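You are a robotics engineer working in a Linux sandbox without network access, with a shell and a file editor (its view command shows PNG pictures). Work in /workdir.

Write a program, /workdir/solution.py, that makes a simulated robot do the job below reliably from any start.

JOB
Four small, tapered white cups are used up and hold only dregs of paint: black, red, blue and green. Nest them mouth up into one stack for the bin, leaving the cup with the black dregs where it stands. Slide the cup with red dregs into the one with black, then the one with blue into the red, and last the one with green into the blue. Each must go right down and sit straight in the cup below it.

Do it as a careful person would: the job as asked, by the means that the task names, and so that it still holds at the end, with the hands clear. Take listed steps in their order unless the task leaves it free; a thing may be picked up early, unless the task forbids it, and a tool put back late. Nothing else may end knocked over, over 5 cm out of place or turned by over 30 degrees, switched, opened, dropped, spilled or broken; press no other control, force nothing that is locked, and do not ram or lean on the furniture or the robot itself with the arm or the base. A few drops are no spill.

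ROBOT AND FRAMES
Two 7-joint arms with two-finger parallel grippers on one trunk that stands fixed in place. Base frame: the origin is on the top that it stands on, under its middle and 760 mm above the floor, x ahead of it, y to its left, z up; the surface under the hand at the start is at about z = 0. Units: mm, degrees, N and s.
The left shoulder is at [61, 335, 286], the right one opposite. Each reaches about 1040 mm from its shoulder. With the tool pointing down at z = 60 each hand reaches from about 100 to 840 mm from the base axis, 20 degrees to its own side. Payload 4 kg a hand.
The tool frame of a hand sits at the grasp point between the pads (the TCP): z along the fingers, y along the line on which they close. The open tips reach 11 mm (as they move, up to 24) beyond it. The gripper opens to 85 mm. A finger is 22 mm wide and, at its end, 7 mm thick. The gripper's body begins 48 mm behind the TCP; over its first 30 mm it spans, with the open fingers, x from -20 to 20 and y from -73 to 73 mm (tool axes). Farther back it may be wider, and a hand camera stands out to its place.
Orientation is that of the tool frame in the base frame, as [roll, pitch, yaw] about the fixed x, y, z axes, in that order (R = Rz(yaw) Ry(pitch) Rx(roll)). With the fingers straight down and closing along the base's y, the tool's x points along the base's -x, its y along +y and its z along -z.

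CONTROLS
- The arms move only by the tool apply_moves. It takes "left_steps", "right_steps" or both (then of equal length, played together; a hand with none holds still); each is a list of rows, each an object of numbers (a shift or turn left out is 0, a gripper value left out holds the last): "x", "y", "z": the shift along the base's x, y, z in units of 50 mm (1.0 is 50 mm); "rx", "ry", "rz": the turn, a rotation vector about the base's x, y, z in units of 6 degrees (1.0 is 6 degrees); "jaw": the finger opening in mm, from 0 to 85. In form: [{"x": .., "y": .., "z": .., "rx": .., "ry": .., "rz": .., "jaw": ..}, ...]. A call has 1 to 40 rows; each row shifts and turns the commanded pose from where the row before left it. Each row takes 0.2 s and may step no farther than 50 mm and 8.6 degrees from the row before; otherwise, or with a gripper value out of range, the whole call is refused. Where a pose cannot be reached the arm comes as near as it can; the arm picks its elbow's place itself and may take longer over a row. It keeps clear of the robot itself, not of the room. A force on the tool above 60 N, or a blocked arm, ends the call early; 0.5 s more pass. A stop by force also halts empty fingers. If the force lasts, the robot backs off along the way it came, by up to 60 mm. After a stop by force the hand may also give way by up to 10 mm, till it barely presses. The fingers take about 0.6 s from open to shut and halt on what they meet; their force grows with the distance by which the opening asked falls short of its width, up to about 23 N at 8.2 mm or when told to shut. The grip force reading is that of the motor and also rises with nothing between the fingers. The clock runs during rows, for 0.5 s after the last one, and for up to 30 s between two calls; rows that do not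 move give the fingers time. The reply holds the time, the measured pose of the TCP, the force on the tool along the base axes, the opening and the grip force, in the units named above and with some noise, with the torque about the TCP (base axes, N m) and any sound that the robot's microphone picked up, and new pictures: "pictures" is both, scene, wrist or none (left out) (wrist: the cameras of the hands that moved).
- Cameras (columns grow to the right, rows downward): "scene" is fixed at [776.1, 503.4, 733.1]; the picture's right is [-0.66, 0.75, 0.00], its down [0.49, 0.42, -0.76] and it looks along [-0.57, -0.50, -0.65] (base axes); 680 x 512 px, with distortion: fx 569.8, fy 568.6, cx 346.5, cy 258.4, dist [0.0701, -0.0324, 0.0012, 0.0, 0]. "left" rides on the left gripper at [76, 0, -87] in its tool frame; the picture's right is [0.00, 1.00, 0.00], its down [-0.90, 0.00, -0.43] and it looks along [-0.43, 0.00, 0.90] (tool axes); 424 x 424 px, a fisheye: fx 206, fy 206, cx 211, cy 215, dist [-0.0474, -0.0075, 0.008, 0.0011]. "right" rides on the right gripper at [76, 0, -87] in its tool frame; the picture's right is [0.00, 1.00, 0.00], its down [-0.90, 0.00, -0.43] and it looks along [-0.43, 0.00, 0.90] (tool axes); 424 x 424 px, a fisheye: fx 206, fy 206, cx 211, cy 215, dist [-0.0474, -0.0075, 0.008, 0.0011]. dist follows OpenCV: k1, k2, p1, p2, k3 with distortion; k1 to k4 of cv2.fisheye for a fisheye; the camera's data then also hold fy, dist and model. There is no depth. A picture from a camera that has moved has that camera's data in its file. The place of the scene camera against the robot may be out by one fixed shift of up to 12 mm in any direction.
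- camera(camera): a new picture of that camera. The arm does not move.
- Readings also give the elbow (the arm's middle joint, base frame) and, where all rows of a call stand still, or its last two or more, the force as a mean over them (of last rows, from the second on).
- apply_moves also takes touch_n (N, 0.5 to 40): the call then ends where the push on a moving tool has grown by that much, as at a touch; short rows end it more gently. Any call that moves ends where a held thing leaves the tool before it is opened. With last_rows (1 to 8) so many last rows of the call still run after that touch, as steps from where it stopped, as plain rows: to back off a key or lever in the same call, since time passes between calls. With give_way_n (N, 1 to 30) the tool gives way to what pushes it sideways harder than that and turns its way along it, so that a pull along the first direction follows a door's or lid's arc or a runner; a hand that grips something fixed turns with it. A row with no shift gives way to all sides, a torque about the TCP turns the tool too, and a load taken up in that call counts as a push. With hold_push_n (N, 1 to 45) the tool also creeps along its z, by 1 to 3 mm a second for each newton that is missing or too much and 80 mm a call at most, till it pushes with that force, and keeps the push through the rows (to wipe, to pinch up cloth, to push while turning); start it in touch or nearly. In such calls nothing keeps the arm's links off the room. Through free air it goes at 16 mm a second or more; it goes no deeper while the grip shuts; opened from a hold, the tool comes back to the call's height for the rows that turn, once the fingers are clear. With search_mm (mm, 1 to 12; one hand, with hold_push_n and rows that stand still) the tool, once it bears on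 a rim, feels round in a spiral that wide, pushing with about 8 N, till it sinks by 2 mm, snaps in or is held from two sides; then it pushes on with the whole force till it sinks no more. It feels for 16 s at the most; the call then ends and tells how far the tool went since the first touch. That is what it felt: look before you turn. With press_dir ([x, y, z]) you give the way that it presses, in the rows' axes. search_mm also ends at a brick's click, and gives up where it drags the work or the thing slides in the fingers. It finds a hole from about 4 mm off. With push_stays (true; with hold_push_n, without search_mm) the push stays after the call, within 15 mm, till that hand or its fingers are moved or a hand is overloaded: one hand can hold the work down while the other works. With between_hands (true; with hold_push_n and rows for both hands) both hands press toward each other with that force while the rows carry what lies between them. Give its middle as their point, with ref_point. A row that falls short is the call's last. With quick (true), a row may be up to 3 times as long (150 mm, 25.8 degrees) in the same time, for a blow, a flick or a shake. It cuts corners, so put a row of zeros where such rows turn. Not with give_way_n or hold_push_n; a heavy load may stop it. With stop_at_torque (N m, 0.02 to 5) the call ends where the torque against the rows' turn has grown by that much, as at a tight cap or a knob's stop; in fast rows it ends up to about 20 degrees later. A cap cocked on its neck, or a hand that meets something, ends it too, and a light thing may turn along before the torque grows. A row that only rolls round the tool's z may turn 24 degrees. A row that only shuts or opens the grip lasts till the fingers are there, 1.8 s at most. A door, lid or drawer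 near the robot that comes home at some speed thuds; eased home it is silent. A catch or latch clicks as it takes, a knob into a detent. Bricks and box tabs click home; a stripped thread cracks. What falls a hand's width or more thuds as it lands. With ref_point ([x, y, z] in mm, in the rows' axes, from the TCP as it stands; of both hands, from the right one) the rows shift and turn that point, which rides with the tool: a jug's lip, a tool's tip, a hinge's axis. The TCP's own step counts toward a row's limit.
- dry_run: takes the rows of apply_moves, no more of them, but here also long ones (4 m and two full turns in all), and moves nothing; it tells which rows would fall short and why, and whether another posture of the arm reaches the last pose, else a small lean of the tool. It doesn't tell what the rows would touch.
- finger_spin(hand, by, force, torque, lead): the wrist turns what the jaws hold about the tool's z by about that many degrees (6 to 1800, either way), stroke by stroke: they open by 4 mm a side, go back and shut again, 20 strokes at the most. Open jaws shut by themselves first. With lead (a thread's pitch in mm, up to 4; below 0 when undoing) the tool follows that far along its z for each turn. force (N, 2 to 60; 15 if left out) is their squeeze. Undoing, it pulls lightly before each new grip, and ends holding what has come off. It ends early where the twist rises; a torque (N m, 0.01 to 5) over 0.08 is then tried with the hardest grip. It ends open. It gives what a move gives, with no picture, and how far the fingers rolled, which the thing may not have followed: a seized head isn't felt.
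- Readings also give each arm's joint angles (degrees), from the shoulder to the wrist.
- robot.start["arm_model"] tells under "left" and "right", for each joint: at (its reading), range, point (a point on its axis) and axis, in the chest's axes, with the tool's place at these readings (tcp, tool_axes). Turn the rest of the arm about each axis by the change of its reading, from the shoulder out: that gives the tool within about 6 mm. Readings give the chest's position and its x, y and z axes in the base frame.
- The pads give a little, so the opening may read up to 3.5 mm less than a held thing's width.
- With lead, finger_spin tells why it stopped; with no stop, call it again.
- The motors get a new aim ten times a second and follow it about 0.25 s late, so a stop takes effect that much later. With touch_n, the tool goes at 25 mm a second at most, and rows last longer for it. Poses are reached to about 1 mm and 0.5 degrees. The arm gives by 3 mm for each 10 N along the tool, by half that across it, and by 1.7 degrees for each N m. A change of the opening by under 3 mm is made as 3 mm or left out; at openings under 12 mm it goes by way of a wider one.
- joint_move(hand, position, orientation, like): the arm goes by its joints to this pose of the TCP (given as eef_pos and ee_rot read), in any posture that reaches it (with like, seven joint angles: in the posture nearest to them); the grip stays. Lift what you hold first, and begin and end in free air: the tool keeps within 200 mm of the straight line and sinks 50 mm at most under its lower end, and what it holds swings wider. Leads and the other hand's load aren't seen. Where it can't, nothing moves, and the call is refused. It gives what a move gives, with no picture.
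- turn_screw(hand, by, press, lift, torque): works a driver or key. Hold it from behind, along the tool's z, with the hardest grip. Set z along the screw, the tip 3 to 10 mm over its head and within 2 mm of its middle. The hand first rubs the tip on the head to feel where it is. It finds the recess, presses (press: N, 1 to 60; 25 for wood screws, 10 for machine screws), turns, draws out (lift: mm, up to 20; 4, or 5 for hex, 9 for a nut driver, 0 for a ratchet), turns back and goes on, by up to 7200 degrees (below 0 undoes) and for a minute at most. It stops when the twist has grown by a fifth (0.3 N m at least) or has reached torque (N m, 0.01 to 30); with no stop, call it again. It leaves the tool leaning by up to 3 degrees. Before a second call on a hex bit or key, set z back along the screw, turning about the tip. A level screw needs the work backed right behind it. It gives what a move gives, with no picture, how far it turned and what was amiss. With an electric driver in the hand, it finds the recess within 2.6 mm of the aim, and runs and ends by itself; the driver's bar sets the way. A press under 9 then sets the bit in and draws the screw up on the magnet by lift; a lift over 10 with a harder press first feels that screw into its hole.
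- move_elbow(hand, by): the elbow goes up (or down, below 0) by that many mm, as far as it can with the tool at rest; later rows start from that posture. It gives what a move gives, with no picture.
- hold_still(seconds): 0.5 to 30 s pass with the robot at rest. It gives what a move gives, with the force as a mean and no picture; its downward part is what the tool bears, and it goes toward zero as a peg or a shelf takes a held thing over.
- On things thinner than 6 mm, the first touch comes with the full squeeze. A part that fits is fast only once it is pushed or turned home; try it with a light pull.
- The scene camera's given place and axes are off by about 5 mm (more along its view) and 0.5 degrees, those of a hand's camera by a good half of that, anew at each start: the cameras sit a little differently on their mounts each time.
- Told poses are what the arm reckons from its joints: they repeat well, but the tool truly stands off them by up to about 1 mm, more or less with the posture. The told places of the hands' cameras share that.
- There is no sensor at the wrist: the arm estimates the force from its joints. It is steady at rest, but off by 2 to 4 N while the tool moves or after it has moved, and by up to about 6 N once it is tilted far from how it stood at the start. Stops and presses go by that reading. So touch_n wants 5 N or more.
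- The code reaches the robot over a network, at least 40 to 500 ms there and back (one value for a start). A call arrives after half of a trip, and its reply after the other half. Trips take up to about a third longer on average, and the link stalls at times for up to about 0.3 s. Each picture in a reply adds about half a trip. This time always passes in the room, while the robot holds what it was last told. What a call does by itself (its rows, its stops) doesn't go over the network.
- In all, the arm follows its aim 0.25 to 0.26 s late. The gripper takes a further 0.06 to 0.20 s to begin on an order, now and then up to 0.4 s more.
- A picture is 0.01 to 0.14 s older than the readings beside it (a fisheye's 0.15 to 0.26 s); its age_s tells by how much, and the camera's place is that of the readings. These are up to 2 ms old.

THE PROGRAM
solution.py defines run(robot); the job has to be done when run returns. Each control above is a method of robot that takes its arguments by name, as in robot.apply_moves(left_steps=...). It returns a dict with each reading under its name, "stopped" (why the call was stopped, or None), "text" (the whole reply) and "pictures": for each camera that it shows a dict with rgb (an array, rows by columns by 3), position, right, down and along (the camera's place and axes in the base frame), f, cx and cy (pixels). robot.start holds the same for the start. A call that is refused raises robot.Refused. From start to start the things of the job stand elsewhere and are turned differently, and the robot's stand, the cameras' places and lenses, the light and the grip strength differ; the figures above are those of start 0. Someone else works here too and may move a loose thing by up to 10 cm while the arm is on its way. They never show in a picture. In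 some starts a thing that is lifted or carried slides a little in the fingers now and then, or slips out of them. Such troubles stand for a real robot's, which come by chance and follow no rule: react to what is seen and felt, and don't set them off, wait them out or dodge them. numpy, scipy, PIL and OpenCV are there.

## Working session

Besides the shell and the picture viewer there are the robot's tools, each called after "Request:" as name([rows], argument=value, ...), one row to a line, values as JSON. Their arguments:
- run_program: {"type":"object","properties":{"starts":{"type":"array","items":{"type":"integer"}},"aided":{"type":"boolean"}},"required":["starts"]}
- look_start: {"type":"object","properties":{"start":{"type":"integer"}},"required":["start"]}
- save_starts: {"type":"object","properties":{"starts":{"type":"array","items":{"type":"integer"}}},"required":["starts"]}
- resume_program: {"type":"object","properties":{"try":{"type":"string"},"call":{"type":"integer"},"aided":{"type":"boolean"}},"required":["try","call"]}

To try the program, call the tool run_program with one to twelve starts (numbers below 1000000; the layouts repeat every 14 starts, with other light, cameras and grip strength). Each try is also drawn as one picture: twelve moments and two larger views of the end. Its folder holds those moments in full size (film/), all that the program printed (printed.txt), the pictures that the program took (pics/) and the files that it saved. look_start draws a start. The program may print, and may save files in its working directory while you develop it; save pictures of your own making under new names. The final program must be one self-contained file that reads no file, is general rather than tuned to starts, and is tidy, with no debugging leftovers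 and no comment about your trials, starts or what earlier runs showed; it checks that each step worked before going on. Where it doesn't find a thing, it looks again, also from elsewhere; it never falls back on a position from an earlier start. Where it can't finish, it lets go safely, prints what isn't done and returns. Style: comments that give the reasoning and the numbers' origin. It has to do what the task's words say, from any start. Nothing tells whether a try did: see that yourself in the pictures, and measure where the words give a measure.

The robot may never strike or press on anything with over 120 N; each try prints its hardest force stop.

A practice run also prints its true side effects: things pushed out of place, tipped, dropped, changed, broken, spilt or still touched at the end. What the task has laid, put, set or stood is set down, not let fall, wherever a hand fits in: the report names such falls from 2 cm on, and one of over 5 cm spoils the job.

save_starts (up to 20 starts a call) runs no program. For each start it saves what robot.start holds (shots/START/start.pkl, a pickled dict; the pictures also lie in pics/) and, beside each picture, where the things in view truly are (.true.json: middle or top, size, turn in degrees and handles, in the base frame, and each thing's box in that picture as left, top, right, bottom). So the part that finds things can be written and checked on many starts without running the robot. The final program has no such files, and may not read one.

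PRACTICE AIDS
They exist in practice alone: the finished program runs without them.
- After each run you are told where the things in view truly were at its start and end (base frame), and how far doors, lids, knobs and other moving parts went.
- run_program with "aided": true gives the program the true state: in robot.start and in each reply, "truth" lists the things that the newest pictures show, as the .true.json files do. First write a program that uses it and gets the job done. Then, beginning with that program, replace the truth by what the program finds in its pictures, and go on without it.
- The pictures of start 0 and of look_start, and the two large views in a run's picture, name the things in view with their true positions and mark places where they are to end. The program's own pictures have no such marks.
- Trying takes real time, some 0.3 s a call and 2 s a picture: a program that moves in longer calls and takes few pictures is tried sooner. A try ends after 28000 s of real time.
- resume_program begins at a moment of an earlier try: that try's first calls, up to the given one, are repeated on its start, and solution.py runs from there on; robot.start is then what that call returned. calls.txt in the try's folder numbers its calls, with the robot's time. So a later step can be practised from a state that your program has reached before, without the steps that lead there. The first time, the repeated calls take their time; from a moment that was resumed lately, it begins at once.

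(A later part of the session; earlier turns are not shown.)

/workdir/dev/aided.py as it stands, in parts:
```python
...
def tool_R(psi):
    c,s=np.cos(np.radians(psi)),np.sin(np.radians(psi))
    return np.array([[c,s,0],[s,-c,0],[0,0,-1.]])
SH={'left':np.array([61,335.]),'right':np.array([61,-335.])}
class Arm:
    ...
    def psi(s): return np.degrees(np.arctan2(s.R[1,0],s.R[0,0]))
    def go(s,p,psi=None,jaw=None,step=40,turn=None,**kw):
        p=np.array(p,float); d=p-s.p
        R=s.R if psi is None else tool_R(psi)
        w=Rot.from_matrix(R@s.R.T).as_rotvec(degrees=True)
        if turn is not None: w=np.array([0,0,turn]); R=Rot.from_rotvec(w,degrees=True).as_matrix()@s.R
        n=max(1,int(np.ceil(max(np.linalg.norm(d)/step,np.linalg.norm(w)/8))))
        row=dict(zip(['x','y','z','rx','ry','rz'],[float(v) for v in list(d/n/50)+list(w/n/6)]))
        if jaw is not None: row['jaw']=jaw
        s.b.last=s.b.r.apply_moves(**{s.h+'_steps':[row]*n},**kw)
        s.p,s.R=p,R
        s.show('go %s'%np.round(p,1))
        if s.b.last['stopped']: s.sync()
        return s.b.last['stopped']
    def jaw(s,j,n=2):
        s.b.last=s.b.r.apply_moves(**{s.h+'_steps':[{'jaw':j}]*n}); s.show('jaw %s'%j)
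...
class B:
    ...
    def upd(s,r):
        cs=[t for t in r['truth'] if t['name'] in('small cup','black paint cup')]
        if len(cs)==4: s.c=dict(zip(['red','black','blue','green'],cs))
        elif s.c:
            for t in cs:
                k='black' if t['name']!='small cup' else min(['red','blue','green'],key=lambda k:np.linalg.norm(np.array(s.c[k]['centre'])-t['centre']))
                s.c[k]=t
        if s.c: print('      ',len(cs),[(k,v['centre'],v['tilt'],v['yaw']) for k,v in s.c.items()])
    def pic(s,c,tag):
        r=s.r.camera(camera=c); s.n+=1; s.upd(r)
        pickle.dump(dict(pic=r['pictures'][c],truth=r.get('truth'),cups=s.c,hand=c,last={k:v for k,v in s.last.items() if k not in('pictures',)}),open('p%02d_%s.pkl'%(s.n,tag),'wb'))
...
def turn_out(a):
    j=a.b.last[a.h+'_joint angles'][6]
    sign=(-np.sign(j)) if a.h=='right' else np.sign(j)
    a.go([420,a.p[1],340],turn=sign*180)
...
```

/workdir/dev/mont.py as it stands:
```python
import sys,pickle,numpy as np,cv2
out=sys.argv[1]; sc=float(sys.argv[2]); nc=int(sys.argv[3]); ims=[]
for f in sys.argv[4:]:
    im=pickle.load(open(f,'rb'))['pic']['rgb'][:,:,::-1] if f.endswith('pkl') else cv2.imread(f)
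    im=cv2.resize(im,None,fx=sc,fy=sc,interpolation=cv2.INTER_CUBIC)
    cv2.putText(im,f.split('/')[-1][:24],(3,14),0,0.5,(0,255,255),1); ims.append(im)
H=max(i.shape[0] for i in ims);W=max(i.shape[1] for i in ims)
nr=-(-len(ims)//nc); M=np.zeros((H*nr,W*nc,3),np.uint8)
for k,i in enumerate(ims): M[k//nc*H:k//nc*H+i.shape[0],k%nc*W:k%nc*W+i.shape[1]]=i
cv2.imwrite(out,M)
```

Request:
run_program(starts=[1,11], aided=true)

```text
start 1: the program ran to its end; ended at 239 s after 199 calls; force stops 0; side effects: cup broken; cup broken; cup broken; picture: runs/008_start1/film.png
truly, at the start (base frame, mm): small cup middle [216.0, -122.0, 29.0], turned 38.0 degrees; black paint cup middle [166.0, -3.0, 29.0], turned 172.0 degrees; small cup middle [200.0, 176.0, 29.0], turned 91.0 degrees; small cup middle [103.0, 78.0, 29.0], turned -157.0 degrees; gold stirring stick middle [460.0, -28.0, 92.0], turned -145.0 degrees; nozzle cap middle [597.0, -249.0, 154.0], turned -90.0 degrees; gold paint cup middle [474.0, -18.0, 69.0], turned -90.0 degrees; riser block middle [377.0, -124.0, 12.0], turned -91.0 degrees; gold paint flip lid middle [473.0, -340.0, 98.0], turned to -0.0 degrees (shut 0.0, open 150.0); canvas middle [500.0, 0.0, 31.0], turned -90.0 degrees; flip-top cap middle [473.0, -340.0, 88.0], turned -168.0 degrees; squeeze bottle middle [597.0, -249.0, 69.0], turned -90.0 degrees; hair dryer switch middle [388.0, 333.0, 25.0], slid to -0.0 (shut 0.0, open 20.0); hair dryer middle [359.0, 357.0, 24.0], turned -50.0 degrees; screw cap middle [433.0, -414.0, 133.0], turned -162.0 degrees; metallic gold paint bottle middle [473.0, -340.0, 46.0], turned -168.0 degrees
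truly, at the end (base frame, mm): small cup middle [216.0, -121.0, 29.0], turned 39.0 degrees; black paint cup middle [166.0, -3.0, 29.0], turned 174.0 degrees; small cup middle [200.0, 176.0, 29.0], turned 91.0 degrees; small cup middle [104.0, 79.0, 29.0], turned -157.0 degrees; riser block middle [377.0, -124.0, 12.0], turned -91.0 degrees; riser block middle [377.0, 123.0, 12.0], turned -94.0 degrees; gold stirring stick middle [460.0, -28.0, 92.0], turned -145.0 degrees; hair dryer middle [359.0, 357.0, 24.0], turned -50.0 degrees; gold paint cup middle [474.0, -18.0, 69.0], turned -90.0 degrees; white paint cup middle [590.0, 430.0, 59.0], turned -90.0 degrees; canvas middle [500.0, 0.0, 31.0], turned -90.0 degrees; sponge middle [555.0, 585.0, 16.0]; absorbent pad middle [556.0, 1.0, 1.0], its own corners [[279.0, 274.0, 1.0], [273.0, -265.0, 1.0], [833.0, -271.0, 1.0], [839.0, 268.0, 1.0]], 100% lying open; paper towel middle [285.0, 603.0, 1.0], its own corners [[208.0, 650.0, 0.0], [208.0, 650.0, 1.0], [346.0, 669.0, 1.0], [346.0, 669.0, 0.0]], 54% lying open; hair dryer cord middle [699.0, 329.0, 17.0]
truly, parts that move: gold paint flip lid turns from 0 (shut) to 150 (open) degrees: -0 at the start, -0 to -0 on the way, -0 at the end; hair dryer switch slides from 0 (shut) to 20 (open) mm: -0 at the start, -0 to -0 on the way, -0 at the end
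3 dt 1.4 None [54.0, 52.0, 58.0] 0 [-0.1, -0.6, 0.6]
blue 48 rel 23.0 open 48.9 3.7 dt 1.4 None [54.0, 52.0, 58.0] 0 [0.4, 0.4, 0.5]
blue 48 rel 26.0 open 47.6 0.0 dt 1.7 stopped in row 2 (right hand): the held thing left the tool; the commanded pose is now the measured one [54.0, 52.0, 58.0] 0 [-0.7, 0.0, -1.1]
green 50 rel 37.0 open 50.8 2.5 dt 1.4 None [54.0, 52.0, 58.0] 0 [-0.1, -1.5, 1.1]
green 50 rel 40.0 open 50.0 4.1 dt 1.4 None [54.0, 52.0, 58.0] 0 [-0.8, -0.4, 0.2]
green 50 rel 43.0 open 50.8 3.4 dt 2.0 None [54.0, 52.0, 58.0] 0 [0.1, -0.5, 1.5]
green 50 rel 46.0 open 50.4 0.2 dt 1.7 stopped in row 2 (right hand): the held thing left the tool; the commanded pose is now the measured one [54.0, 52.0, 58.0] 0 [-0.6, -0.6, 2.1]
black 46 rel 66.0 open 49.1 13.0 dt 1.7 None [54.0, 52.0, 58.0] 0 [1.0, -0.5, 4.3]
black 46 rel 69.0 open 49.1 13.5 dt 1.8 None [54.0, 52.0, 58.0] 0 [-1.2, 0.5, 0.4]
black 46 rel 72.0 open 49.6 13.8 dt 1.9 None [54.0, 52.0, 58.0] 0 [0.6, -1.1, 3.4]
black 46 rel 75.0 open 49.1 14.5 dt 1.2 None [54.0, 52.0, 58.0] 0 [1.3, 0.3, 3.2]
black 46 rel 78.0 open 49.6 13.6 dt 1.7 None [54.0, 52.0, 58.0] 1 [1.2, -1.1, -0.1]
black 46 rel 81.0 open 49.1 12.8 dt 1.9 None [54.0, 52.0, 58.0] 0 [0.4, -0.7, 0.4]
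black 46 rel 85.0 open 49.1 13.8 dt 1.7 None [54.0, 52.0, 58.0] 1 [-1.4, 0.4, 2.2]
black 46 rel 88.0 open 49.1 10.8 dt 1.7 None [54.0, 52.0, 58.0] 0 [-0.7, -0.3, 2.6]
black 46 rel 91.0 open 48.9 10.7 dt 1.4 None [54.0, 52.0, 58.0] 0 [0.1, 0.0, -0.4]
black 46 rel 93.0 open 49.1 10.8 dt 1.7 None [54.0, 52.0, 58.0] 0 [0.7, 0.6, 2.5]
black 46 rel 96.0 open 49.1 13.6 dt 1.9 None [54.0, 52.0, 58.0] 0 [-0.2, -0.1, -0.2]
black 46 rel 99.0 open 49.1 13.5 dt 1.7 None [54.0, 52.0, 58.0] 0 [-1.2, -0.4, 0.3]
black 46 rel 102.0 open 49.6 13.7 dt 1.7 None [54.0, 52.0, 58.0] 0 [0.4, 0.2, 0.9]
black 46 rel 105.0 open 49.6 13.6 dt 1.8 None [54.0, 52.0, 58.0] 0 [-0.5, -1.2, 1.2]
black 46 rel 108.0 open 49.6 13.0 dt 1.2 None [54.0, 52.0, 58.0] 0 [-0.3, -1.3, 3.7]
black 46 rel 111.0 open 49.1 12.6 dt 1.4 None [54.0, 52.0, 58.0] 0 [0.3, -0.9, 2.3]
black 46 rel 115.0 open 48.9 10.5 dt 1.7 None [54.0, 52.0, 58.0] 0 [1.3, 0.6, 1.0]
black 46 rel 118.0 open 49.1 10.8 dt 1.9 None [54.0, 52.0, 58.0] 0 [-0.6, -0.7, 3.0]
black 46 rel 120.0 open 49.1 13.1 dt 1.9 None [54.0, 52.0, 58.0] 0 [-1.5, 0.3, 4.4]
black 46 rel 123.0 open 49.1 13.6 dt 1.7 None [54.0, 52.0, 58.0] 0 [0.2, 0.2, 3.6]
black 46 rel 126.0 open 49.6 14.6 dt 1.9 None [54.0, 52.0, 58.0] 0 [-0.4, -1.5, 3.5]

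start 11: the program ran to its end; ended at 397 s after 268 calls; force stops 0; side effects: none; picture: runs/008_start11/film.png
truly, at the start (base frame, mm): small cup middle [230.0, -80.0, 29.0], turned -90.0 degrees; black paint cup middle [181.0, 32.0, 29.0], turned -131.0 degrees; small cup middle [220.0, 180.0, 29.0], turned -90.0 degrees; small cup middle [130.0, 120.0, 29.0], turned -90.0 degrees; white paint cup middle [590.0, 480.0, 59.0], turned -90.0 degrees; gold stirring stick middle [460.0, 22.0, 92.0], turned -145.0 degrees; nozzle cap middle [597.0, -199.0, 154.0], turned -90.0 degrees; hair dryer switch middle [388.0, 383.0, 25.0], slid to -0.0 (shut 0.0, open 20.0); hair dryer middle [359.0, 407.0, 24.0], turned -50.0 degrees; gold paint cup middle [474.0, 32.0, 69.0], turned -90.0 degrees; gold paint flip lid middle [473.0, -290.0, 98.0], turned to -0.0 degrees (shut 0.0, open 150.0); flip-top cap middle [473.0, -290.0, 88.0], turned -168.0 degrees; squeeze bottle middle [597.0, -199.0, 69.0], turned -90.0 degrees; canvas middle [500.0, 50.0, 31.0], turned -90.0 degrees; hair dryer cord middle [699.0, 379.0, 17.0]; screw cap middle [433.0, -364.0, 133.0], turned -162.0 degrees
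truly, at the end (base frame, mm): small cup middle [230.0, -79.0, 29.0], turned -90.0 degrees; black paint cup middle [182.0, 32.0, 29.0], turned -131.0 degrees; small cup middle [221.0, 181.0, 29.0], turned -91.0 degrees; small cup middle [131.0, 120.0, 29.0], turned -89.0 degrees; riser block middle [377.0, -74.0, 12.0], turned -91.0 degrees; riser block middle [377.0, 173.0, 12.0], turned -94.0 degrees; gold stirring stick middle [460.0, 22.0, 92.0], turned -145.0 degrees; gold paint cup middle [474.0, 32.0, 69.0], turned -90.0 degrees; hair dryer middle [359.0, 407.0, 24.0], turned -50.0 degrees; hair dryer switch middle [388.0, 383.0, 25.0], slid to -0.0 (shut 0.0, open 20.0); canvas middle [500.0, 50.0, 31.0], turned -90.0 degrees; white paint cup middle [590.0, 480.0, 59.0], turned -90.0 degrees; absorbent pad middle [556.0, 51.0, 1.0], its own corners [[279.0, 324.0, 1.0], [273.0, -215.0, 1.0], [833.0, -221.0, 1.0], [839.0, 318.0, 1.0]], 100% lying open; spray bottle trigger middle [688.0, 695.0, 225.0], turned to -0.0 degrees (shut 0.0, open 20.0); sponge middle [555.0, 635.0, 16.0]; hair dryer cord middle [699.0, 379.0, 17.0]
truly, parts that move: hair dryer switch slides from 0 (shut) to 20 (open) mm: -0 at the start, -0 to -0 on the way, -0 at the end; gold paint flip lid turns from 0 (shut) to 150 (open) degrees: -0 at the start, -0 to -0 on the way, -0 at the end; spray bottle trigger turns from 0 (shut) to 20 (open) degrees: -0 at the start, -0 to -0 on the way, -0 at the end
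] 0 [-0.5, -0.3, 0.3]
green 50 rel 6.0 open 51.7 2.8 dt 1.6 None [54.0, 52.0, 58.0] 0 [-0.5, 0.6, 0.4]
green 50 rel 9.0 open 51.2 2.0 dt 1.5 None [54.0, 52.0, 58.0] 0 [-0.6, -0.4, 0.3]
green 50 rel 12.0 open 51.2 1.5 dt 1.6 None [54.0, 52.0, 58.0] 0 [-1.4, -1.0, -0.3]
green 50 rel 15.0 open 51.2 1.8 dt 1.7 None [54.0, 52.0, 58.0] 0 [-0.7, -0.4, -0.6]
green 50 rel 17.0 open 51.2 2.5 dt 1.6 None [54.0, 52.0, 58.0] 0 [-0.6, -1.5, -0.2]
green 50 rel 20.0 open 51.7 2.2 dt 1.7 None [54.0, 52.0, 58.0] 0 [-0.6, -1.5, 0.9]
green 50 rel 23.0 open 51.7 2.5 dt 1.6 None [54.0, 52.0, 58.0] 0 [-0.2, -1.8, 0.5]
green 50 rel 26.0 open 50.4 5.3 dt 2.1 None [54.0, 52.0, 58.0] 0 [0.0, -1.3, 0.0]
green 50 rel 29.0 open 51.7 2.8 dt 1.7 None [54.0, 52.0, 58.0] 0 [-0.1, -1.9, 2.2]
black 46 rel 11.0 open 49.6 7.5 dt 1.7 None [54.0, 52.0, 58.0] 0 [-0.1, 0.3, 1.1]
black 46 rel 14.0 open 50.0 7.8 dt 1.6 None [54.0, 52.0, 58.0] 0 [0.3, -0.4, 2.8]
black 46 rel 17.0 open 50.0 8.0 dt 1.8 None [54.0, 52.0, 58.0] 0 [1.1, -0.7, 0.1]
black 46 rel 20.0 open 50.4 9.6 dt 1.7 None [54.0, 52.0, 58.0] 0 [0.3, -1.6, 1.9]
black 46 rel 23.0 open 50.4 9.3 dt 1.6 None [54.0, 52.0, 58.0] 0 [0.9, -0.7, 0.7]
black 46 rel 26.0 open 50.4 10.0 dt 1.6 None [54.0, 52.0, 58.0] 0 [0.4, -1.2, 0.8]
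black 46 rel 29.0 open 50.4 9.3 dt 1.5 None [54.0, 52.0, 58.0] 0 [-0.4, 0.2, 1.4]
black 46 rel 32.0 open 50.4 9.3 dt 1.8 None [54.0, 52.0, 58.0] 0 [-0.9, 0.2, 0.5]
black 46 rel 35.0 open 50.0 8.9 dt 1.7 None [54.0, 52.0, 58.0] 0 [0.4, 0.0, -0.4]
black 46 rel 38.0 open 49.6 7.6 dt 1.6 None [54.0, 52.0, 58.0] 0 [-1.0, -1.1, 2.3]
black 46 rel 41.0 open 50.0 7.4 dt 1.8 None [54.0, 52.0, 58.0] 0 [-2.0, -0.6, 0.8]
black 46 rel 44.0 open 50.0 9.4 dt 1.7 None [54.0, 52.0, 58.0] 0 [-0.1, -0.8, 1.8]
black 46 rel 47.0 open 50.4 8.9 dt 1.8 None [54.0, 52.0, 58.0] 0 [-1.8, 0.2, 0.3]
black 46 rel 50.0 open 50.4 9.3 dt 1.7 None [54.0, 52.0, 58.0] 0 [-0.6, -0.1, 0.8]
black 46 rel 53.0 open 50.4 9.3 dt 1.6 None [54.0, 52.0, 58.0] 1 [-0.6, -2.0, 2.9]
black 46 rel 56.0 open 50.4 8.8 dt 1.6 None [54.0, 52.0, 58.0] 0 [0.0, -1.0, 2.3]
black 46 rel 60.0 open 50.0 8.1 dt 1.5 None [54.0, 52.0, 58.0] 1 [0.3, -1.8, 1.8]
black 46 rel 64.0 open 49.6 8.5 dt 1.8 None [54.0, 52.0, 58.0] 1 [-0.4, -2.4, 2.0]
black 46 rel 66.0 open 49.6 7.9 dt 1.7 None [54.0, 52.0, 58.0] 1 [-0.3, -1.7, 0.0]
black 46 rel 69.0 open 50.0 8.0 dt 1.8 None [54.0, 52.0, 58.0] 0 [-1.7, -1.8, 0.6]
black 46 rel 71.0 open 50.4 8.8 dt 1.7 None [54.0, 52.0, 58.0] 1 [-1.6, -1.4, 1.4]
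```

```bash
cd /workdir; cat runs/008_start1/printed.txt runs/008_start11/printed.txt | cut -c1-130
```

```text
       4 [('red', [216.0, -122.0, 29.0], 0, 38.0), ('black', [166.0, -3.0, 29.0], 0, 172.0), ('blue', [200.0, 176.0, 29.0], 0, 91.
red 46 rel 22.0 open 48.4 8.2 dt 1.8 None [54.0, 52.0, 58.0] 0 [-0.3, 0.5, 3.8]
red 46 rel 25.0 open 47.6 5.2 dt 2.0 None [54.0, 52.0, 58.0] 0 [-1.2, -0.2, 1.0]
red 46 rel 28.0 open 47.6 4.3 dt 1.2 None [54.0, 52.0, 58.0] 0 [-0.2, -1.0, 1.2]
red 46 rel 31.0 open 47.6 4.4 dt 1.4 None [54.0, 52.0, 58.0] 0 [0.3, 0.5, 1.5]
red 46 rel 34.0 open 47.6 3.6 dt 1.7 None [54.0, 52.0, 58.0] 0 [0.4, -1.1, 0.1]
red 46 rel 37.0 open 47.2 3.2 dt 1.2 None [54.0, 52.0, 58.0] 0 [0.7, -0.4, -0.1]
red 46 rel 40.0 open 47.2 4.3 dt 1.2 None [54.0, 52.0, 58.0] 0 [0.2, -0.3, 0.4]
red 46 rel 43.0 open 47.6 4.6 dt 1.2 None [54.0, 52.0, 58.0] 0 [0.3, -1.3, 1.8]
red 46 rel 46.0 open 48.0 4.3 dt 1.4 None [54.0, 52.0, 58.0] 0 [0.1, 1.2, 1.8]
red 46 rel 49.0 open 47.6 6.6 dt 1.5 None [54.0, 52.0, 58.0] 0 [0.7, 0.3, 1.2]
red 46 rel 52.0 open 48.0 5.6 dt 1.4 None [54.0, 52.0, 58.0] 0 [-0.4, 0.1, 1.8]
red 46 rel 55.0 open 47.6 7.0 dt 1.3 None [54.0, 52.0, 58.0] 0 [-0.9, -0.2, 0.9]
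red 46 rel 58.0 open 48.0 5.4 dt 1.4 None [54.0, 52.0, 58.0] 0 [-1.8, -0.2, 2.7]
red 46 rel 61.0 open 47.6 5.9 dt 1.6 None [54.0, 52.0, 58.0] 1 [-0.1, 0.1, 1.1]
red 46 rel 64.0 open 48.0 5.0 dt 1.3 None [54.0, 52.0, 58.0] 0 [-1.1, -0.5, 2.0]
red 46 rel 66.0 open 46.1 16.5 dt 1.9 None [54.0, 52.0, 58.0] 0 [-1.2, 0.1, 2.7]
blue 48 rel 149.0 open 50.0 7.4 dt 1.4 None [54.0, 52.0, 58.0] 1 [0.3, -0.6, 1.6]
blue 48 rel 152.0 open 50.4 6.7 dt 2.1 None [54.0, 52.0, 58.0] 0 [0.8, 0.2, 2.4]
blue 48 rel 155.0 open 50.4 6.7 dt 1.3 None [54.0, 52.0, 58.0] 0 [0.0, -1.3, 2.9]
blue 48 rel 158.0 open 49.6 7.4 dt 1.4 None [54.0, 52.0, 58.0] 0 [0.3, 1.1, -0.1]
blue 48 rel 162.0 open 50.0 5.7 dt 1.2 None [54.0, 52.0, 58.0] 0 [-0.3, -0.2, 1.0]
blue 48 rel 165.0 open 49.6 5.5 dt 1.4 None [54.0, 52.0, 58.0] 0 [-0.1, -0.2, -0.7]
blue 48 rel 168.0 open 49.6 5.1 dt 1.2 None [54.0, 52.0, 58.0] 0 [-0.2, -0.2, 1.2]
blue 48 rel 170.0 open 50.0 4.7 dt 1.4 None [54.0, 52.0, 58.0] 0 [0.6, 0.0, 2.1]
blue 48 rel 173.0 open 50.0 7.5 dt 1.6 None [54.0, 52.0, 58.0] 0 [-0.5, -0.1, 2.9]
blue 48 rel 176.0 open 50.4 6.2 dt 1.2 None [54.0, 52.0, 58.0] 0 [-0.1, 0.8, 0.7]
blue 48 rel 0.0 open 49.6 5.7 dt 1.9 stopped in row 2 (right hand): the held thing left the tool; the commanded pose is now the me
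blue 48 rel 3.0 open 48.9 3.5 dt 1.2 None [54.0, 52.0, 58.0] 0 [1.2, 0.8, 0.3]
blue 48 rel 6.0 open 48.4 4.3 dt 1.2 None [54.0, 52.0, 58.0] 0 [-0.4, -1.4, 1.7]
blue 48 rel 9.0 open 48.9 2.1 dt 1.2 None [54.0, 52.0, 58.0] 0 [0.1, -0.6, 0.6]
blue 48 rel 12.0 open 47.6 4.1 dt 1.2 None [54.0, 52.0, 58.0] 0 [0.3, -1.1, 0.3]
blue 48 rel 15.0 open 48.9 2.1 dt 1.3 None [54.0, 52.0, 58.0] 0 [1.1, -0.8, -0.1]
blue 48 rel 17.0 open 48.4 4.0 dt 1.2 None [54.0, 52.0, 58.0] 0 [-0.7, 0.2, 0.3]
blue 48 rel 20.0 open 49.1 3.3 dt 1.4 None [54.0, 52.0, 58.0] 0 [-0.1, -0.6, 0.6]
blue 48 rel 23.0 open 48.9 3.7 dt 1.4 None [54.0, 52.0, 58.0] 0 [0.4, 0.4, 0.5]
blue 48 rel 26.0 open 47.6 0.0 dt 1.7 stopped in row 2 (right hand): the held thing left the tool; the commanded pose is now the m
green 50 rel 37.0 open 50.8 2.5 dt 1.4 None [54.0, 52.0, 58.0] 0 [-0.1, -1.5, 1.1]
green 50 rel 40.0 open 50.0 4.1 dt 1.4 None [54.0, 52.0, 58.0] 0 [-0.8, -0.4, 0.2]
green 50 rel 43.0 open 50.8 3.4 dt 2.0 None [54.0, 52.0, 58.0] 0 [0.1, -0.5, 1.5]
green 50 rel 46.0 open 50.4 0.2 dt 1.7 stopped in row 2 (right hand): the held thing left the tool; the commanded pose is now the 
black 46 rel 66.0 open 49.1 13.0 dt 1.7 None [54.0, 52.0, 58.0] 0 [1.0, -0.5, 4.3]
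black 46 rel 69.0 open 49.1 13.5 dt 1.8 None [54.0, 52.0, 58.0] 0 [-1.2, 0.5, 0.4]
black 46 rel 72.0 open 49.6 13.8 dt 1.9 None [54.0, 52.0, 58.0] 0 [0.6, -1.1, 3.4]
black 46 rel 75.0 open 49.1 14.5 dt 1.2 None [54.0, 52.0, 58.0] 0 [1.3, 0.3, 3.2]
black 46 rel 78.0 open 49.6 13.6 dt 1.7 None [54.0, 52.0, 58.0] 1 [1.2, -1.1, -0.1]
black 46 rel 81.0 open 49.1 12.8 dt 1.9 None [54.0, 52.0, 58.0] 0 [0.4, -0.7, 0.4]
black 46 rel 85.0 open 49.1 13.8 dt 1.7 None [54.0, 52.0, 58.0] 1 [-1.4, 0.4, 2.2]
black 46 rel 88.0 open 49.1 10.8 dt 1.7 None [54.0, 52.0, 58.0] 0 [-0.7, -0.3, 2.6]
black 46 rel 91.0 open 48.9 10.7 dt 1.4 None [54.0, 52.0, 58.0] 0 [0.1, 0.0, -0.4]
black 46 rel 93.0 open 49.1 10.8 dt 1.7 None [54.0, 52.0, 58.0] 0 [0.7, 0.6, 2.5]
black 46 rel 96.0 open 49.1 13.6 dt 1.9 None [54.0, 52.0, 58.0] 0 [-0.2, -0.1, -0.2]
black 46 rel 99.0 open 49.1 13.5 dt 1.7 None [54.0, 52.0, 58.0] 0 [-1.2, -0.4, 0.3]
black 46 rel 102.0 open 49.6 13.7 dt 1.7 None [54.0, 52.0, 58.0] 0 [0.4, 0.2, 0.9]
black 46 rel 105.0 open 49.6 13.6 dt 1.8 None [54.0, 52.0, 58.0] 0 [-0.5, -1.2, 1.2]
black 46 rel 108.0 open 49.6 13.0 dt 1.2 None [54.0, 52.0, 58.0] 0 [-0.3, -1.3, 3.7]
black 46 rel 111.0 open 49.1 12.6 dt 1.4 None [54.0, 52.0, 58.0] 0 [0.3, -0.9, 2.3]
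black 46 rel 115.0 open 48.9 10.5 dt 1.7 None [54.0, 52.0, 58.0] 0 [1.3, 0.6, 1.0]
black 46 rel 118.0 open 49.1 10.8 dt 1.9 None [54.0, 52.0, 58.0] 0 [-0.6, -0.7, 3.0]
black 46 rel 120.0 open 49.1 13.1 dt 1.9 None [54.0, 52.0, 58.0] 0 [-1.5, 0.3, 4.4]
black 46 rel 123.0 open 49.1 13.6 dt 1.7 None [54.0, 52.0, 58.0] 0 [0.2, 0.2, 3.6]
black 46 rel 126.0 open 49.6 14.6 dt 1.9 None [54.0, 52.0, 58.0] 0 [-0.4, -1.5, 3.5]
       4 [('red', [230.0, -80.0, 29.0], 0, -90.0), ('black', [181.0, 32.0, 29.0], 0, -131.0), ('blue', [220.0, 180.0, 29.0], 0, -9
red 46 rel 150.0 open 49.6 7.6 dt 1.7 None [54.0, 52.0, 58.0] 1 [-0.5, -0.7, 4.6]
red 46 rel 153.0 open 49.6 7.1 dt 1.6 None [54.0, 52.0, 58.0] 0 [-2.1, -0.9, 4.0]
red 46 rel 156.0 open 49.6 7.2 dt 2.3 None [54.0, 52.0, 58.0] 0 [-1.6, 0.8, 0.5]
red 46 rel 159.0 open 49.1 7.4 dt 1.7 None [54.0, 52.0, 58.0] 0 [-1.4, 0.1, 3.5]
red 46 rel 162.0 open 49.1 6.6 dt 1.8 None [54.0, 52.0, 58.0] 0 [-0.5, 0.9, -0.2]
red 46 rel 165.0 open 48.9 5.4 dt 1.8 None [54.0, 52.0, 58.0] 0 [0.3, -1.3, 0.3]
red 46 rel 168.0 open 48.9 5.1 dt 1.8 None [54.0, 52.0, 58.0] 0 [-0.1, -1.1, 3.0]
red 46 rel 171.0 open 49.1 5.6 dt 1.7 None [54.0, 52.0, 58.0] 0 [-0.3, -0.8, 0.9]
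red 46 rel 174.0 open 49.6 6.2 dt 1.6 None [54.0, 52.0, 58.0] 0 [-1.1, 0.0, 4.1]
red 46 rel 177.0 open 49.6 7.0 dt 2.1 None [54.0, 52.0, 58.0] 0 [-1.3, 0.6, 0.6]
red 46 rel 179.0 open 49.6 7.5 dt 2.3 None [54.0, 52.0, 58.0] 0 [-0.9, -0.7, 3.8]
red 46 rel 2.0 open 49.6 6.8 dt 2.2 None [54.0, 52.0, 58.0] 0 [-1.0, -0.4, -0.3]
red 46 rel 6.0 open 49.6 6.4 dt 1.6 None [54.0, 52.0, 58.0] 0 [-0.2, -0.5, 3.1]
red 46 rel 9.0 open 49.1 5.8 dt 1.8 None [54.0, 52.0, 58.0] 0 [-0.1, -0.2, 0.3]
red 46 rel 12.0 open 48.9 6.9 dt 1.9 None [54.0, 52.0, 58.0] 0 [-0.9, -0.6, 2.4]
red 46 rel 15.0 open 48.9 6.9 dt 1.5 None [54.0, 52.0, 58.0] 0 [-0.2, 0.1, 1.0]
red 46 rel 17.0 open 49.1 7.2 dt 1.6 None [54.0, 52.0, 58.0] 0 [0.1, 0.3, 1.3]
red 46 rel 20.0 open 49.6 7.6 dt 1.5 None [54.0, 52.0, 58.0] 0 [-1.2, -0.7, 3.4]
red 46 rel 23.0 open 49.6 7.9 dt 2.2 None [54.0, 52.0, 58.0] 0 [-2.1, -0.3, 4.2]
red 46 rel 26.0 open 49.6 7.3 dt 1.8 None [54.0, 52.0, 58.0] 1 [0.2, -0.2, 0.7]
red 46 rel 30.0 open 49.1 7.9 dt 1.6 None [54.0, 52.0, 58.0] 0 [-0.5, -1.0, 3.6]
blue 48 rel 150.0 open 50.4 5.4 dt 1.6 None [54.0, 52.0, 58.0] 1 [0.2, -1.2, 0.7]
blue 48 rel 153.0 open 50.4 5.6 dt 1.6 None [54.0, 52.0, 58.0] 0 [-0.6, -0.7, 0.6]
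blue 48 rel 156.0 open 50.4 6.0 dt 1.7 None [54.0, 52.0, 58.0] 0 [0.5, -0.5, 3.0]
blue 48 rel 159.0 open 50.4 5.8 dt 1.6 None [54.0, 52.0, 58.0] 0 [0.3, 0.1, 0.2]
blue 48 rel 163.0 open 50.4 4.8 dt 1.8 None [54.0, 52.0, 58.0] 0 [0.7, -0.1, 1.6]
blue 48 rel 166.0 open 50.4 3.7 dt 1.5 None [54.0, 52.0, 58.0] 0 [0.3, -0.7, 1.1]
blue 48 rel 168.0 open 50.0 3.9 dt 1.6 None [54.0, 52.0, 58.0] 0 [-0.3, -0.7, 0.4]
blue 48 rel 171.0 open 50.4 4.2 dt 1.5 None [54.0, 52.0, 58.0] 0 [0.2, -1.3, 0.6]
blue 48 rel 174.0 open 50.8 4.2 dt 1.7 None [54.0, 52.0, 58.0] 0 [-0.6, -2.0, 1.1]
blue 48 rel 177.0 open 50.8 4.5 dt 1.6 None [54.0, 52.0, 58.0] 0 [-1.0, -2.4, 0.7]
blue 48 rel 0.0 open 50.8 5.8 dt 1.8 None [54.0, 52.0, 58.0] 0 [-1.4, -1.5, 1.4]
blue 48 rel 3.0 open 50.8 6.2 dt 1.6 None [54.0, 52.0, 58.0] 0 [-0.9, -0.2, 1.9]
blue 48 rel 6.0 open 50.4 4.0 dt 1.8 None [54.0, 52.0, 58.0] 0 [0.1, -0.6, 0.3]
blue 48 rel 9.0 open 50.4 3.8 dt 1.6 None [54.0, 52.0, 58.0] 1 [0.6, -0.9, 2.4]
blue 48 rel 13.0 open 50.0 3.1 dt 1.7 None [54.0, 52.0, 58.0] 0 [-0.1, -0.4, 0.8]
blue 48 rel 16.0 open 50.4 3.5 dt 1.5 None [54.0, 52.0, 58.0] 0 [0.8, -0.1, 0.5]
blue 48 rel 19.0 open 50.4 4.1 dt 1.7 None [54.0, 52.0, 58.0] 0 [-0.5, 0.8, 0.9]
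blue 48 rel 21.0 open 50.4 5.8 dt 1.7 None [54.0, 52.0, 58.0] 0 [1.3, 0.1, 0.8]
blue 48 rel 24.0 open 50.4 5.0 dt 1.6 None [54.0, 52.0, 58.0] 0 [1.4, -1.2, 0.9]
blue 48 rel 27.0 open 50.8 5.1 dt 1.5 None [54.0, 52.0, 58.0] 0 [-0.6, -2.2, 1.9]
blue 48 rel 31.0 open 50.4 4.6 dt 1.6 None [54.0, 52.0, 58.0] 0 [1.2, -0.7, -0.2]
green 50 rel 150.0 open 51.7 2.2 dt 1.6 None [54.0, 52.0, 58.0] 0 [-0.4, -1.1, -0.4]
green 50 rel 153.0 open 51.7 1.8 dt 1.6 None [54.0, 52.0, 58.0] 0 [-1.2, -1.1, 1.4]
green 50 rel 156.0 open 51.7 1.8 dt 2.1 None [54.0, 52.0, 58.0] 0 [-0.7, -0.6, -0.3]
green 50 rel 159.0 open 51.2 2.3 dt 2.1 None [54.0, 52.0, 58.0] 0 [-0.4, -1.0, 0.0]
green 50 rel 162.0 open 51.2 2.9 dt 1.8 None [54.0, 52.0, 58.0] 0 [-0.6, 0.2, 1.2]
green 50 rel 165.0 open 51.2 1.2 dt 1.6 None [54.0, 52.0, 58.0] 0 [-1.1, -0.2, 0.2]
green 50 rel 168.0 open 51.2 1.0 dt 1.6 None [54.0, 52.0, 58.0] 0 [-1.0, -0.4, -1.0]
green 50 rel 171.0 open 51.2 2.3 dt 1.7 None [54.0, 52.0, 58.0] 0 [-1.9, 0.4, -1.2]
green 50 rel 174.0 open 51.7 2.3 dt 1.6 None [54.0, 52.0, 58.0] 0 [-1.2, -0.5, -1.3]
green 50 rel 177.0 open 51.7 2.6 dt 1.5 None [54.0, 52.0, 58.0] 0 [-1.1, -1.1, -1.7]
green 50 rel 0.0 open 51.9 2.5 dt 1.7 None [54.0, 52.0, 58.0] 0 [-1.0, 0.0, 0.2]
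green 50 rel 3.0 open 51.2 2.8 dt 1.5 None [54.0, 52.0, 58.0] 0 [-0.5, -0.3, 0.3]
green 50 rel 6.0 open 51.7 2.8 dt 1.6 None [54.0, 52.0, 58.0] 0 [-0.5, 0.6, 0.4]
green 50 rel 9.0 open 51.2 2.0 dt 1.5 None [54.0, 52.0, 58.0] 0 [-0.6, -0.4, 0.3]
green 50 rel 12.0 open 51.2 1.5 dt 1.6 None [54.0, 52.0, 58.0] 0 [-1.4, -1.0, -0.3]
green 50 rel 15.0 open 51.2 1.8 dt 1.7 None [54.0, 52.0, 58.0] 0 [-0.7, -0.4, -0.6]
green 50 rel 17.0 open 51.2 2.5 dt 1.6 None [54.0, 52.0, 58.0] 0 [-0.6, -1.5, -0.2]
green 50 rel 20.0 open 51.7 2.2 dt 1.7 None [54.0, 52.0, 58.0] 0 [-0.6, -1.5, 0.9]
green 50 rel 23.0 open 51.7 2.5 dt 1.6 None [54.0, 52.0, 58.0] 0 [-0.2, -1.8, 0.5]
green 50 rel 26.0 open 50.4 5.3 dt 2.1 None [54.0, 52.0, 58.0] 0 [0.0, -1.3, 0.0]
green 50 rel 29.0 open 51.7 2.8 dt 1.7 None [54.0, 52.0, 58.0] 0 [-0.1, -1.9, 2.2]
black 46 rel 11.0 open 49.6 7.5 dt 1.7 None [54.0, 52.0, 58.0] 0 [-0.1, 0.3, 1.1]
black 46 rel 14.0 open 50.0 7.8 dt 1.6 None [54.0, 52.0, 58.0] 0 [0.3, -0.4, 2.8]
black 46 rel 17.0 open 50.0 8.0 dt 1.8 None [54.0, 52.0, 58.0] 0 [1.1, -0.7, 0.1]
black 46 rel 20.0 open 50.4 9.6 dt 1.7 None [54.0, 52.0, 58.0] 0 [0.3, -1.6, 1.9]
black 46 rel 23.0 open 50.4 9.3 dt 1.6 None [54.0, 52.0, 58.0] 0 [0.9, -0.7, 0.7]
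black 46 rel 26.0 open 50.4 10.0 dt 1.6 None [54.0, 52.0, 58.0] 0 [0.4, -1.2, 0.8]
black 46 rel 29.0 open 50.4 9.3 dt 1.5 None [54.0, 52.0, 58.0] 0 [-0.4, 0.2, 1.4]
black 46 rel 32.0 open 50.4 9.3 dt 1.8 None [54.0, 52.0, 58.0] 0 [-0.9, 0.2, 0.5]
black 46 rel 35.0 open 50.0 8.9 dt 1.7 None [54.0, 52.0, 58.0] 0 [0.4, 0.0, -0.4]
black 46 rel 38.0 open 49.6 7.6 dt 1.6 None [54.0, 52.0, 58.0] 0 [-1.0, -1.1, 2.3]
black 46 rel 41.0 open 50.0 7.4 dt 1.8 None [54.0, 52.0, 58.0] 0 [-2.0, -0.6, 0.8]
black 46 rel 44.0 open 50.0 9.4 dt 1.7 None [54.0, 52.0, 58.0] 0 [-0.1, -0.8, 1.8]
black 46 rel 47.0 open 50.4 8.9 dt 1.8 None [54.0, 52.0, 58.0] 0 [-1.8, 0.2, 0.3]
black 46 rel 50.0 open 50.4 9.3 dt 1.7 None [54.0, 52.0, 58.0] 0 [-0.6, -0.1, 0.8]
black 46 rel 53.0 open 50.4 9.3 dt 1.6 None [54.0, 52.0, 58.0] 1 [-0.6, -2.0, 2.9]
black 46 rel 56.0 open 50.4 8.8 dt 1.6 None [54.0, 52.0, 58.0] 0 [0.0, -1.0, 2.3]
black 46 rel 60.0 open 50.0 8.1 dt 1.5 None [54.0, 52.0, 58.0] 1 [0.3, -1.8, 1.8]
black 46 rel 64.0 open 49.6 8.5 dt 1.8 None [54.0, 52.0, 58.0] 1 [-0.4, -2.4, 2.0]
black 46 rel 66.0 open 49.6 7.9 dt 1.7 None [54.0, 52.0, 58.0] 1 [-0.3, -1.7, 0.0]
black 46 rel 69.0 open 50.0 8.0 dt 1.8 None [54.0, 52.0, 58.0] 0 [-1.7, -1.8, 0.6]
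black 46 rel 71.0 open 50.4 8.8 dt 1.7 None [54.0, 52.0, 58.0] 1 [-1.6, -1.4, 1.4]
```

```bash
cd /workdir; sed -i 's/def go(s,p,psi=None,jaw=None,step=40,turn=None,\*\*kw):/def go(s,p,psi=None,jaw=None,step=40,turn=None,R=None,**kw):/; s/R=s.R if psi is None else tool_R(psi)/R=R if R is not None else s.R if psi is None else tool_R(psi)/' dev/aided.py; cp dev/aided.py solution.py; cat >> solution.py <<'E'
def run(robot):
    b=B(robot); A={h:Arm(b,h) for h in SH}
    Arm.show=lambda s,t:None
    A['left'].go([420,400,340]); a=A['right']; turn_out(a)
    a.go([190,0,330],0); r=robot.camera(camera='right'); b.upd(r); b.upd=lambda r:None
    for k in ['red','blue','green']:
        xy=b.xy(k)
        def cup(): return min([t for t in b.last['truth'] if 'cup' in t['name']],key=lambda t:np.linalg.norm(np.array(t['centre'][:2])-xy))
        a.go([*xy,130],0,jaw=22)
        for i,(lean,depth) in enumerate([(7,14),(7,14),(4,14),(10,14),(7,18),(7,10)]):
            xy=np.array(cup()['centre'][:2])
            R0=tool_R(-20+7*i); side=1 if k!='red' else -1
            out=side*R0[:,1]
            R=Rot.from_rotvec(np.radians(lean)*np.cross([0,0,1],out)).as_matrix()@R0
            rim=np.array([*xy,58])+23.3*out
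            tcp=rim+R[:,2]*(depth-24)
            a.go(tcp-R[:,2]*25,R=R); a.go(tcp,step=10)
            a.jaw(0); L=b.last; c=cup()
            s='%s lean %d depth %d open %.1f %.1f F%s tilt %d'%(k,lean,depth,L['right_opening'],L['right_gripper_force'],L['right_force'],c['tilt'])
            if i==0: b.pic('right',k)
            a.go(tcp+[0,0,20],step=10); c=cup()
            s+=' | up: d %s tilt %d yaw %d open %.1f'%(np.array(c['centre'])-[*xy,49],c['tilt'],c['yaw'],b.last['right_opening'])
            a.go(tcp,step=10); a.jaw(22); a.go(tcp-R[:,2]*25,step=10)
            print(s,b.last['stopped'])
        a.go([*xy,130],0)
E
```

```text
(no output)
```

Request:
run_program(starts=[1], aided=true)

```text
start 1: the program ran to its end; ended at 169 s after 139 calls; force stops 0; side effects: none; picture: runs/009_start1/film.png
truly, at the start (base frame, mm): small cup middle [216.0, -122.0, 29.0], turned 38.0 degrees; black paint cup middle [166.0, -3.0, 29.0], turned 172.0 degrees; small cup middle [200.0, 176.0, 29.0], turned 91.0 degrees; small cup middle [103.0, 78.0, 29.0], turned -157.0 degrees; gold stirring stick middle [460.0, -28.0, 92.0], turned -145.0 degrees; nozzle cap middle [597.0, -249.0, 154.0], turned -90.0 degrees; gold paint cup middle [474.0, -18.0, 69.0], turned -90.0 degrees; riser block middle [377.0, -124.0, 12.0], turned -91.0 degrees; gold paint flip lid middle [473.0, -340.0, 98.0], turned to -0.0 degrees (shut 0.0, open 150.0); canvas middle [500.0, 0.0, 31.0], turned -90.0 degrees; flip-top cap middle [473.0, -340.0, 88.0], turned -168.0 degrees; squeeze bottle middle [597.0, -249.0, 69.0], turned -90.0 degrees; hair dryer switch middle [388.0, 333.0, 25.0], slid to -0.0 (shut 0.0, open 20.0); hair dryer middle [359.0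, 357.0, 24.0], turned -50.0 degrees; screw cap middle [433.0, -414.0, 133.0], turned -162.0 degrees; metallic gold paint bottle middle [473.0, -340.0, 46.0], turned -168.0 degrees
truly, at the end (base frame, mm): small cup middle [216.0, -121.0, 29.0], turned 35.0 degrees; black paint cup middle [166.0, -3.0, 29.0], turned 172.0 degrees; small cup middle [200.0, 181.0, 29.0], turned 91.0 degrees; small cup middle [103.0, 79.0, 29.0], turned -157.0 degrees; riser block middle [377.0, 123.0, 12.0], turned -94.0 degrees; hair dryer middle [359.0, 357.0, 24.0], turned -50.0 degrees; white paint cup middle [590.0, 430.0, 59.0], turned -90.0 degrees; gold stirring stick middle [460.0, -28.0, 92.0], turned -145.0 degrees; gold paint cup middle [474.0, -18.0, 69.0], turned -90.0 degrees; sponge middle [555.0, 585.0, 16.0]; paper towel middle [285.0, 603.0, 1.0], its own corners [[208.0, 650.0, 0.0], [208.0, 650.0, 1.0], [346.0, 669.0, 1.0], [346.0, 669.0, 0.0]], 54% lying open; canvas middle [500.0, 0.0, 31.0], turned -90.0 degrees; hair dryer cord middle [699.0, 329.0, 17.0]
truly, parts that move: gold paint flip lid turns from 0 (shut) to 150 (open) degrees: -0 at the start, -0 to -0 on the way, -0 at the end; hair dryer switch slides from 0 (shut) to 20 (open) mm: -0 at the start, -0 to -0 on the way, -0 at the end
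       4 [('red', [216.0, -122.0, 29.0], 0, 38.0), ('black', [166.0, -3.0, 29.0], 0, 172.0), ('blue', [200.0, 176.0, 29.0], 0, 91.0), ('green', [103.0, 78.0, 29.0], 0, -157.0)]
red lean 7 depth 14 open 6.0 37.9 F[0.0, 0.3, 0.3] tilt 1 | up: d [0. 0. 1.] tilt 1 yaw 37 open 6.0 None
red lean 7 depth 14 open 6.0 38.1 F[-0.6, 0.4, 1.1] tilt 0 | up: d [0. 0. 1.] tilt 0 yaw 37 open 6.0 None
red lean 4 depth 14 open 6.0 38.5 F[0.2, -1.0, 3.5] tilt 2 | up: d [ 0.  1. -1.] tilt 3 yaw 37 open 6.0 None
red lean 10 depth 14 open 6.0 38.3 F[-0.3, 0.9, -1.0] tilt 2 | up: d [-1. -2.  1.] tilt 2 yaw 35 open 6.0 None
red lean 7 depth 18 open 5.6 38.4 F[-0.1, 0.2, 1.0] tilt 0 | up: d [0. 0. 0.] tilt 0 yaw 34 open 5.6 None
red lean 7 depth 10 open 6.0 38.6 F[-1.4, 0.5, 0.7] tilt 0 | up: d [1. 0. 1.] tilt 0 yaw 35 open 6.0 None
blue lean 7 depth 14 open 6.0 38.4 F[0.0, -0.4, 0.1] tilt 1 | up: d [0. 1. 1.] tilt 1 yaw 90 open 6.0 None
blue lean 7 depth 14 open 5.6 38.6 F[0.7, -0.3, 0.3] tilt 0 | up: d [0. 0. 0.] tilt 0 yaw 91 open 5.6 None
blue lean 4 depth 14 open 6.0 38.0 F[-0.8, -0.8, 2.2] tilt 2 | up: d [ 0. -1.  0.] tilt 3 yaw 91 open 6.0 None
blue lean 10 depth 14 open 6.0 38.0 F[0.9, 0.0, -0.8] tilt 1 | up: d [0. 1. 2.] tilt 1 yaw 90 open 6.0 None
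blue lean 7 depth 18 open 6.0 38.5 F[0.6, -0.4, 0.7] tilt 0 | up: d [1. 0. 0.] tilt 1 yaw 89 open 6.0 None
blue lean 7 depth 10 open 5.6 38.4 F[-0.4, 0.3, -0.4] tilt 1 | up: d [0. 1. 1.] tilt 1 yaw 91 open 5.6 None
green lean 7 depth 14 open 6.0 38.2 F[1.5, -0.3, 1.3] tilt 1 | up: d [0. 0. 1.] tilt 1 yaw -154 open 6.0 None
green lean 7 depth 14 open 6.0 38.4 F[0.7, -0.7, -0.6] tilt 0 | up: d [1. 0. 1.] tilt 1 yaw -157 open 6.0 None
green lean 4 depth 14 open 6.0 38.7 F[-0.8, 1.4, 4.1] tilt 2 | up: d [ 0. -1. -1.] tilt 3 yaw -158 open 6.0 None
green lean 10 depth 14 open 6.0 38.5 F[0.5, -0.2, 1.2] tilt 2 | up: d [0. 1. 2.] tilt 2 yaw -156 open 6.0 None
green lean 7 depth 18 open 6.0 38.2 F[0.2, -0.7, 0.2] tilt 0 | up: d [0. 0. 0.] tilt 0 yaw -156 open 6.0 None
green lean 7 depth 10 open 6.0 38.8 F[-0.3, -2.0, -0.5] tilt 1 | up: d [1. 0. 0.] tilt 1 yaw -157 open 6.0 None
```

```bash
cd /workdir; head -8 runs/009_start1/printed.txt | cut -c1-150; python3 dev/mont.py dev/a.png 1.3 3 runs/009_start1/p*.pkl
```

```text
       4 [('red', [216.0, -122.0, 29.0], 0, 38.0), ('black', [166.0, -3.0, 29.0], 0, 172.0), ('blue', [200.0, 176.0, 29.0], 0, 91.0), ('green', [103.0
red lean 7 depth 14 open 6.0 37.9 F[0.0, 0.3, 0.3] tilt 1 | up: d [0. 0. 1.] tilt 1 yaw 37 open 6.0 None
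red lean 7 depth 14 open 6.0 38.1 F[-0.6, 0.4, 1.1] tilt 0 | up: d [0. 0. 1.] tilt 0 yaw 37 open 6.0 None
red lean 4 depth 14 open 6.0 38.5 F[0.2, -1.0, 3.5] tilt 2 | up: d [ 0.  1. -1.] tilt 3 yaw 37 open 6.0 None
red lean 10 depth 14 open 6.0 38.3 F[-0.3, 0.9, -1.0] tilt 2 | up: d [-1. -2.  1.] tilt 2 yaw 35 open 6.0 None
red lean 7 depth 18 open 5.6 38.4 F[-0.1, 0.2, 1.0] tilt 0 | up: d [0. 0. 0.] tilt 0 yaw 34 open 5.6 None
red lean 7 depth 10 open 6.0 38.6 F[-1.4, 0.5, 0.7] tilt 0 | up: d [1. 0. 1.] tilt 0 yaw 35 open 6.0 None
blue lean 7 depth 14 open 6.0 38.4 F[0.0, -0.4, 0.1] tilt 1 | up: d [0. 1. 1.] tilt 1 yaw 90 open 6.0 None
```

View /workdir/dev/a.png

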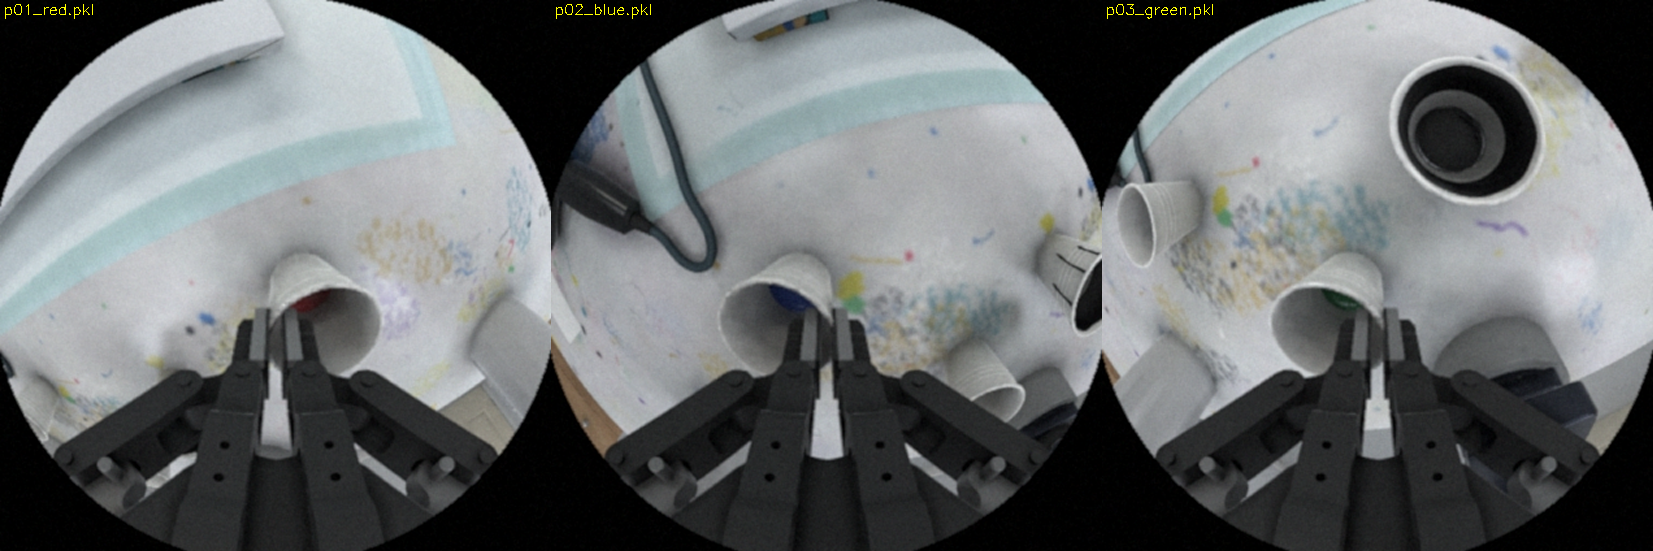

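```bash
cd /workdir; cat > dev/v0.py <<'E'
import numpy as np,cv2,pickle,glob
def project(pic,P):
    Q=(np.asarray(P,float)-pic['position'])@np.array([pic['right'],pic['down'],pic['along']]).T
    r=np.hypot(Q[...,0],Q[...,1])+1e-9; t=np.arctan2(r,Q[...,2]); k=pic['dist']
    td=t*(1+k[0]*t**2+k[1]*t**4+k[2]*t**6+k[3]*t**8)
    return np.stack([pic['f']*td*Q[...,0]/r+pic['cx'],pic['fy']*td*Q[...,1]/r+pic['cy']],-1).astype(np.float32)
rows=[]
for s in (1,2,3,4):
    row=[]
    for tag,k in [('survey','red'),('survey','green'),('survey','black'),('cal1','blue'),('red_high','red'),('red_hover','red'),('red_over','black')]:
        d=pickle.load(open(glob.glob(f'runs/006_start{s}/p*_{tag}.pkl')[0],'rb')); c=d['cups'][k]['centre']
        g=np.arange(-40,40,.35); X,Y=np.meshgrid(g,g)
        uv=project(d['pic'],np.stack([c[0]-Y,c[1]-X,X*0+57],-1))
        im=cv2.remap(d['pic']['rgb'],uv[...,0],uv[...,1],cv2.INTER_CUBIC)
        for a in np.radians(np.arange(0,360,30)): cv2.circle(im,(int(114+25.5/.35*np.cos(a)),int(114+25.5/.35*np.sin(a))),1,(255,0,255),-1)
        row.append(im)
    rows.append(np.hstack(row))
cv2.imwrite('dev/a.png',np.vstack(rows)[:,:,::-1])
E
python3 dev/v0.py
```

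```text
(no output)
```

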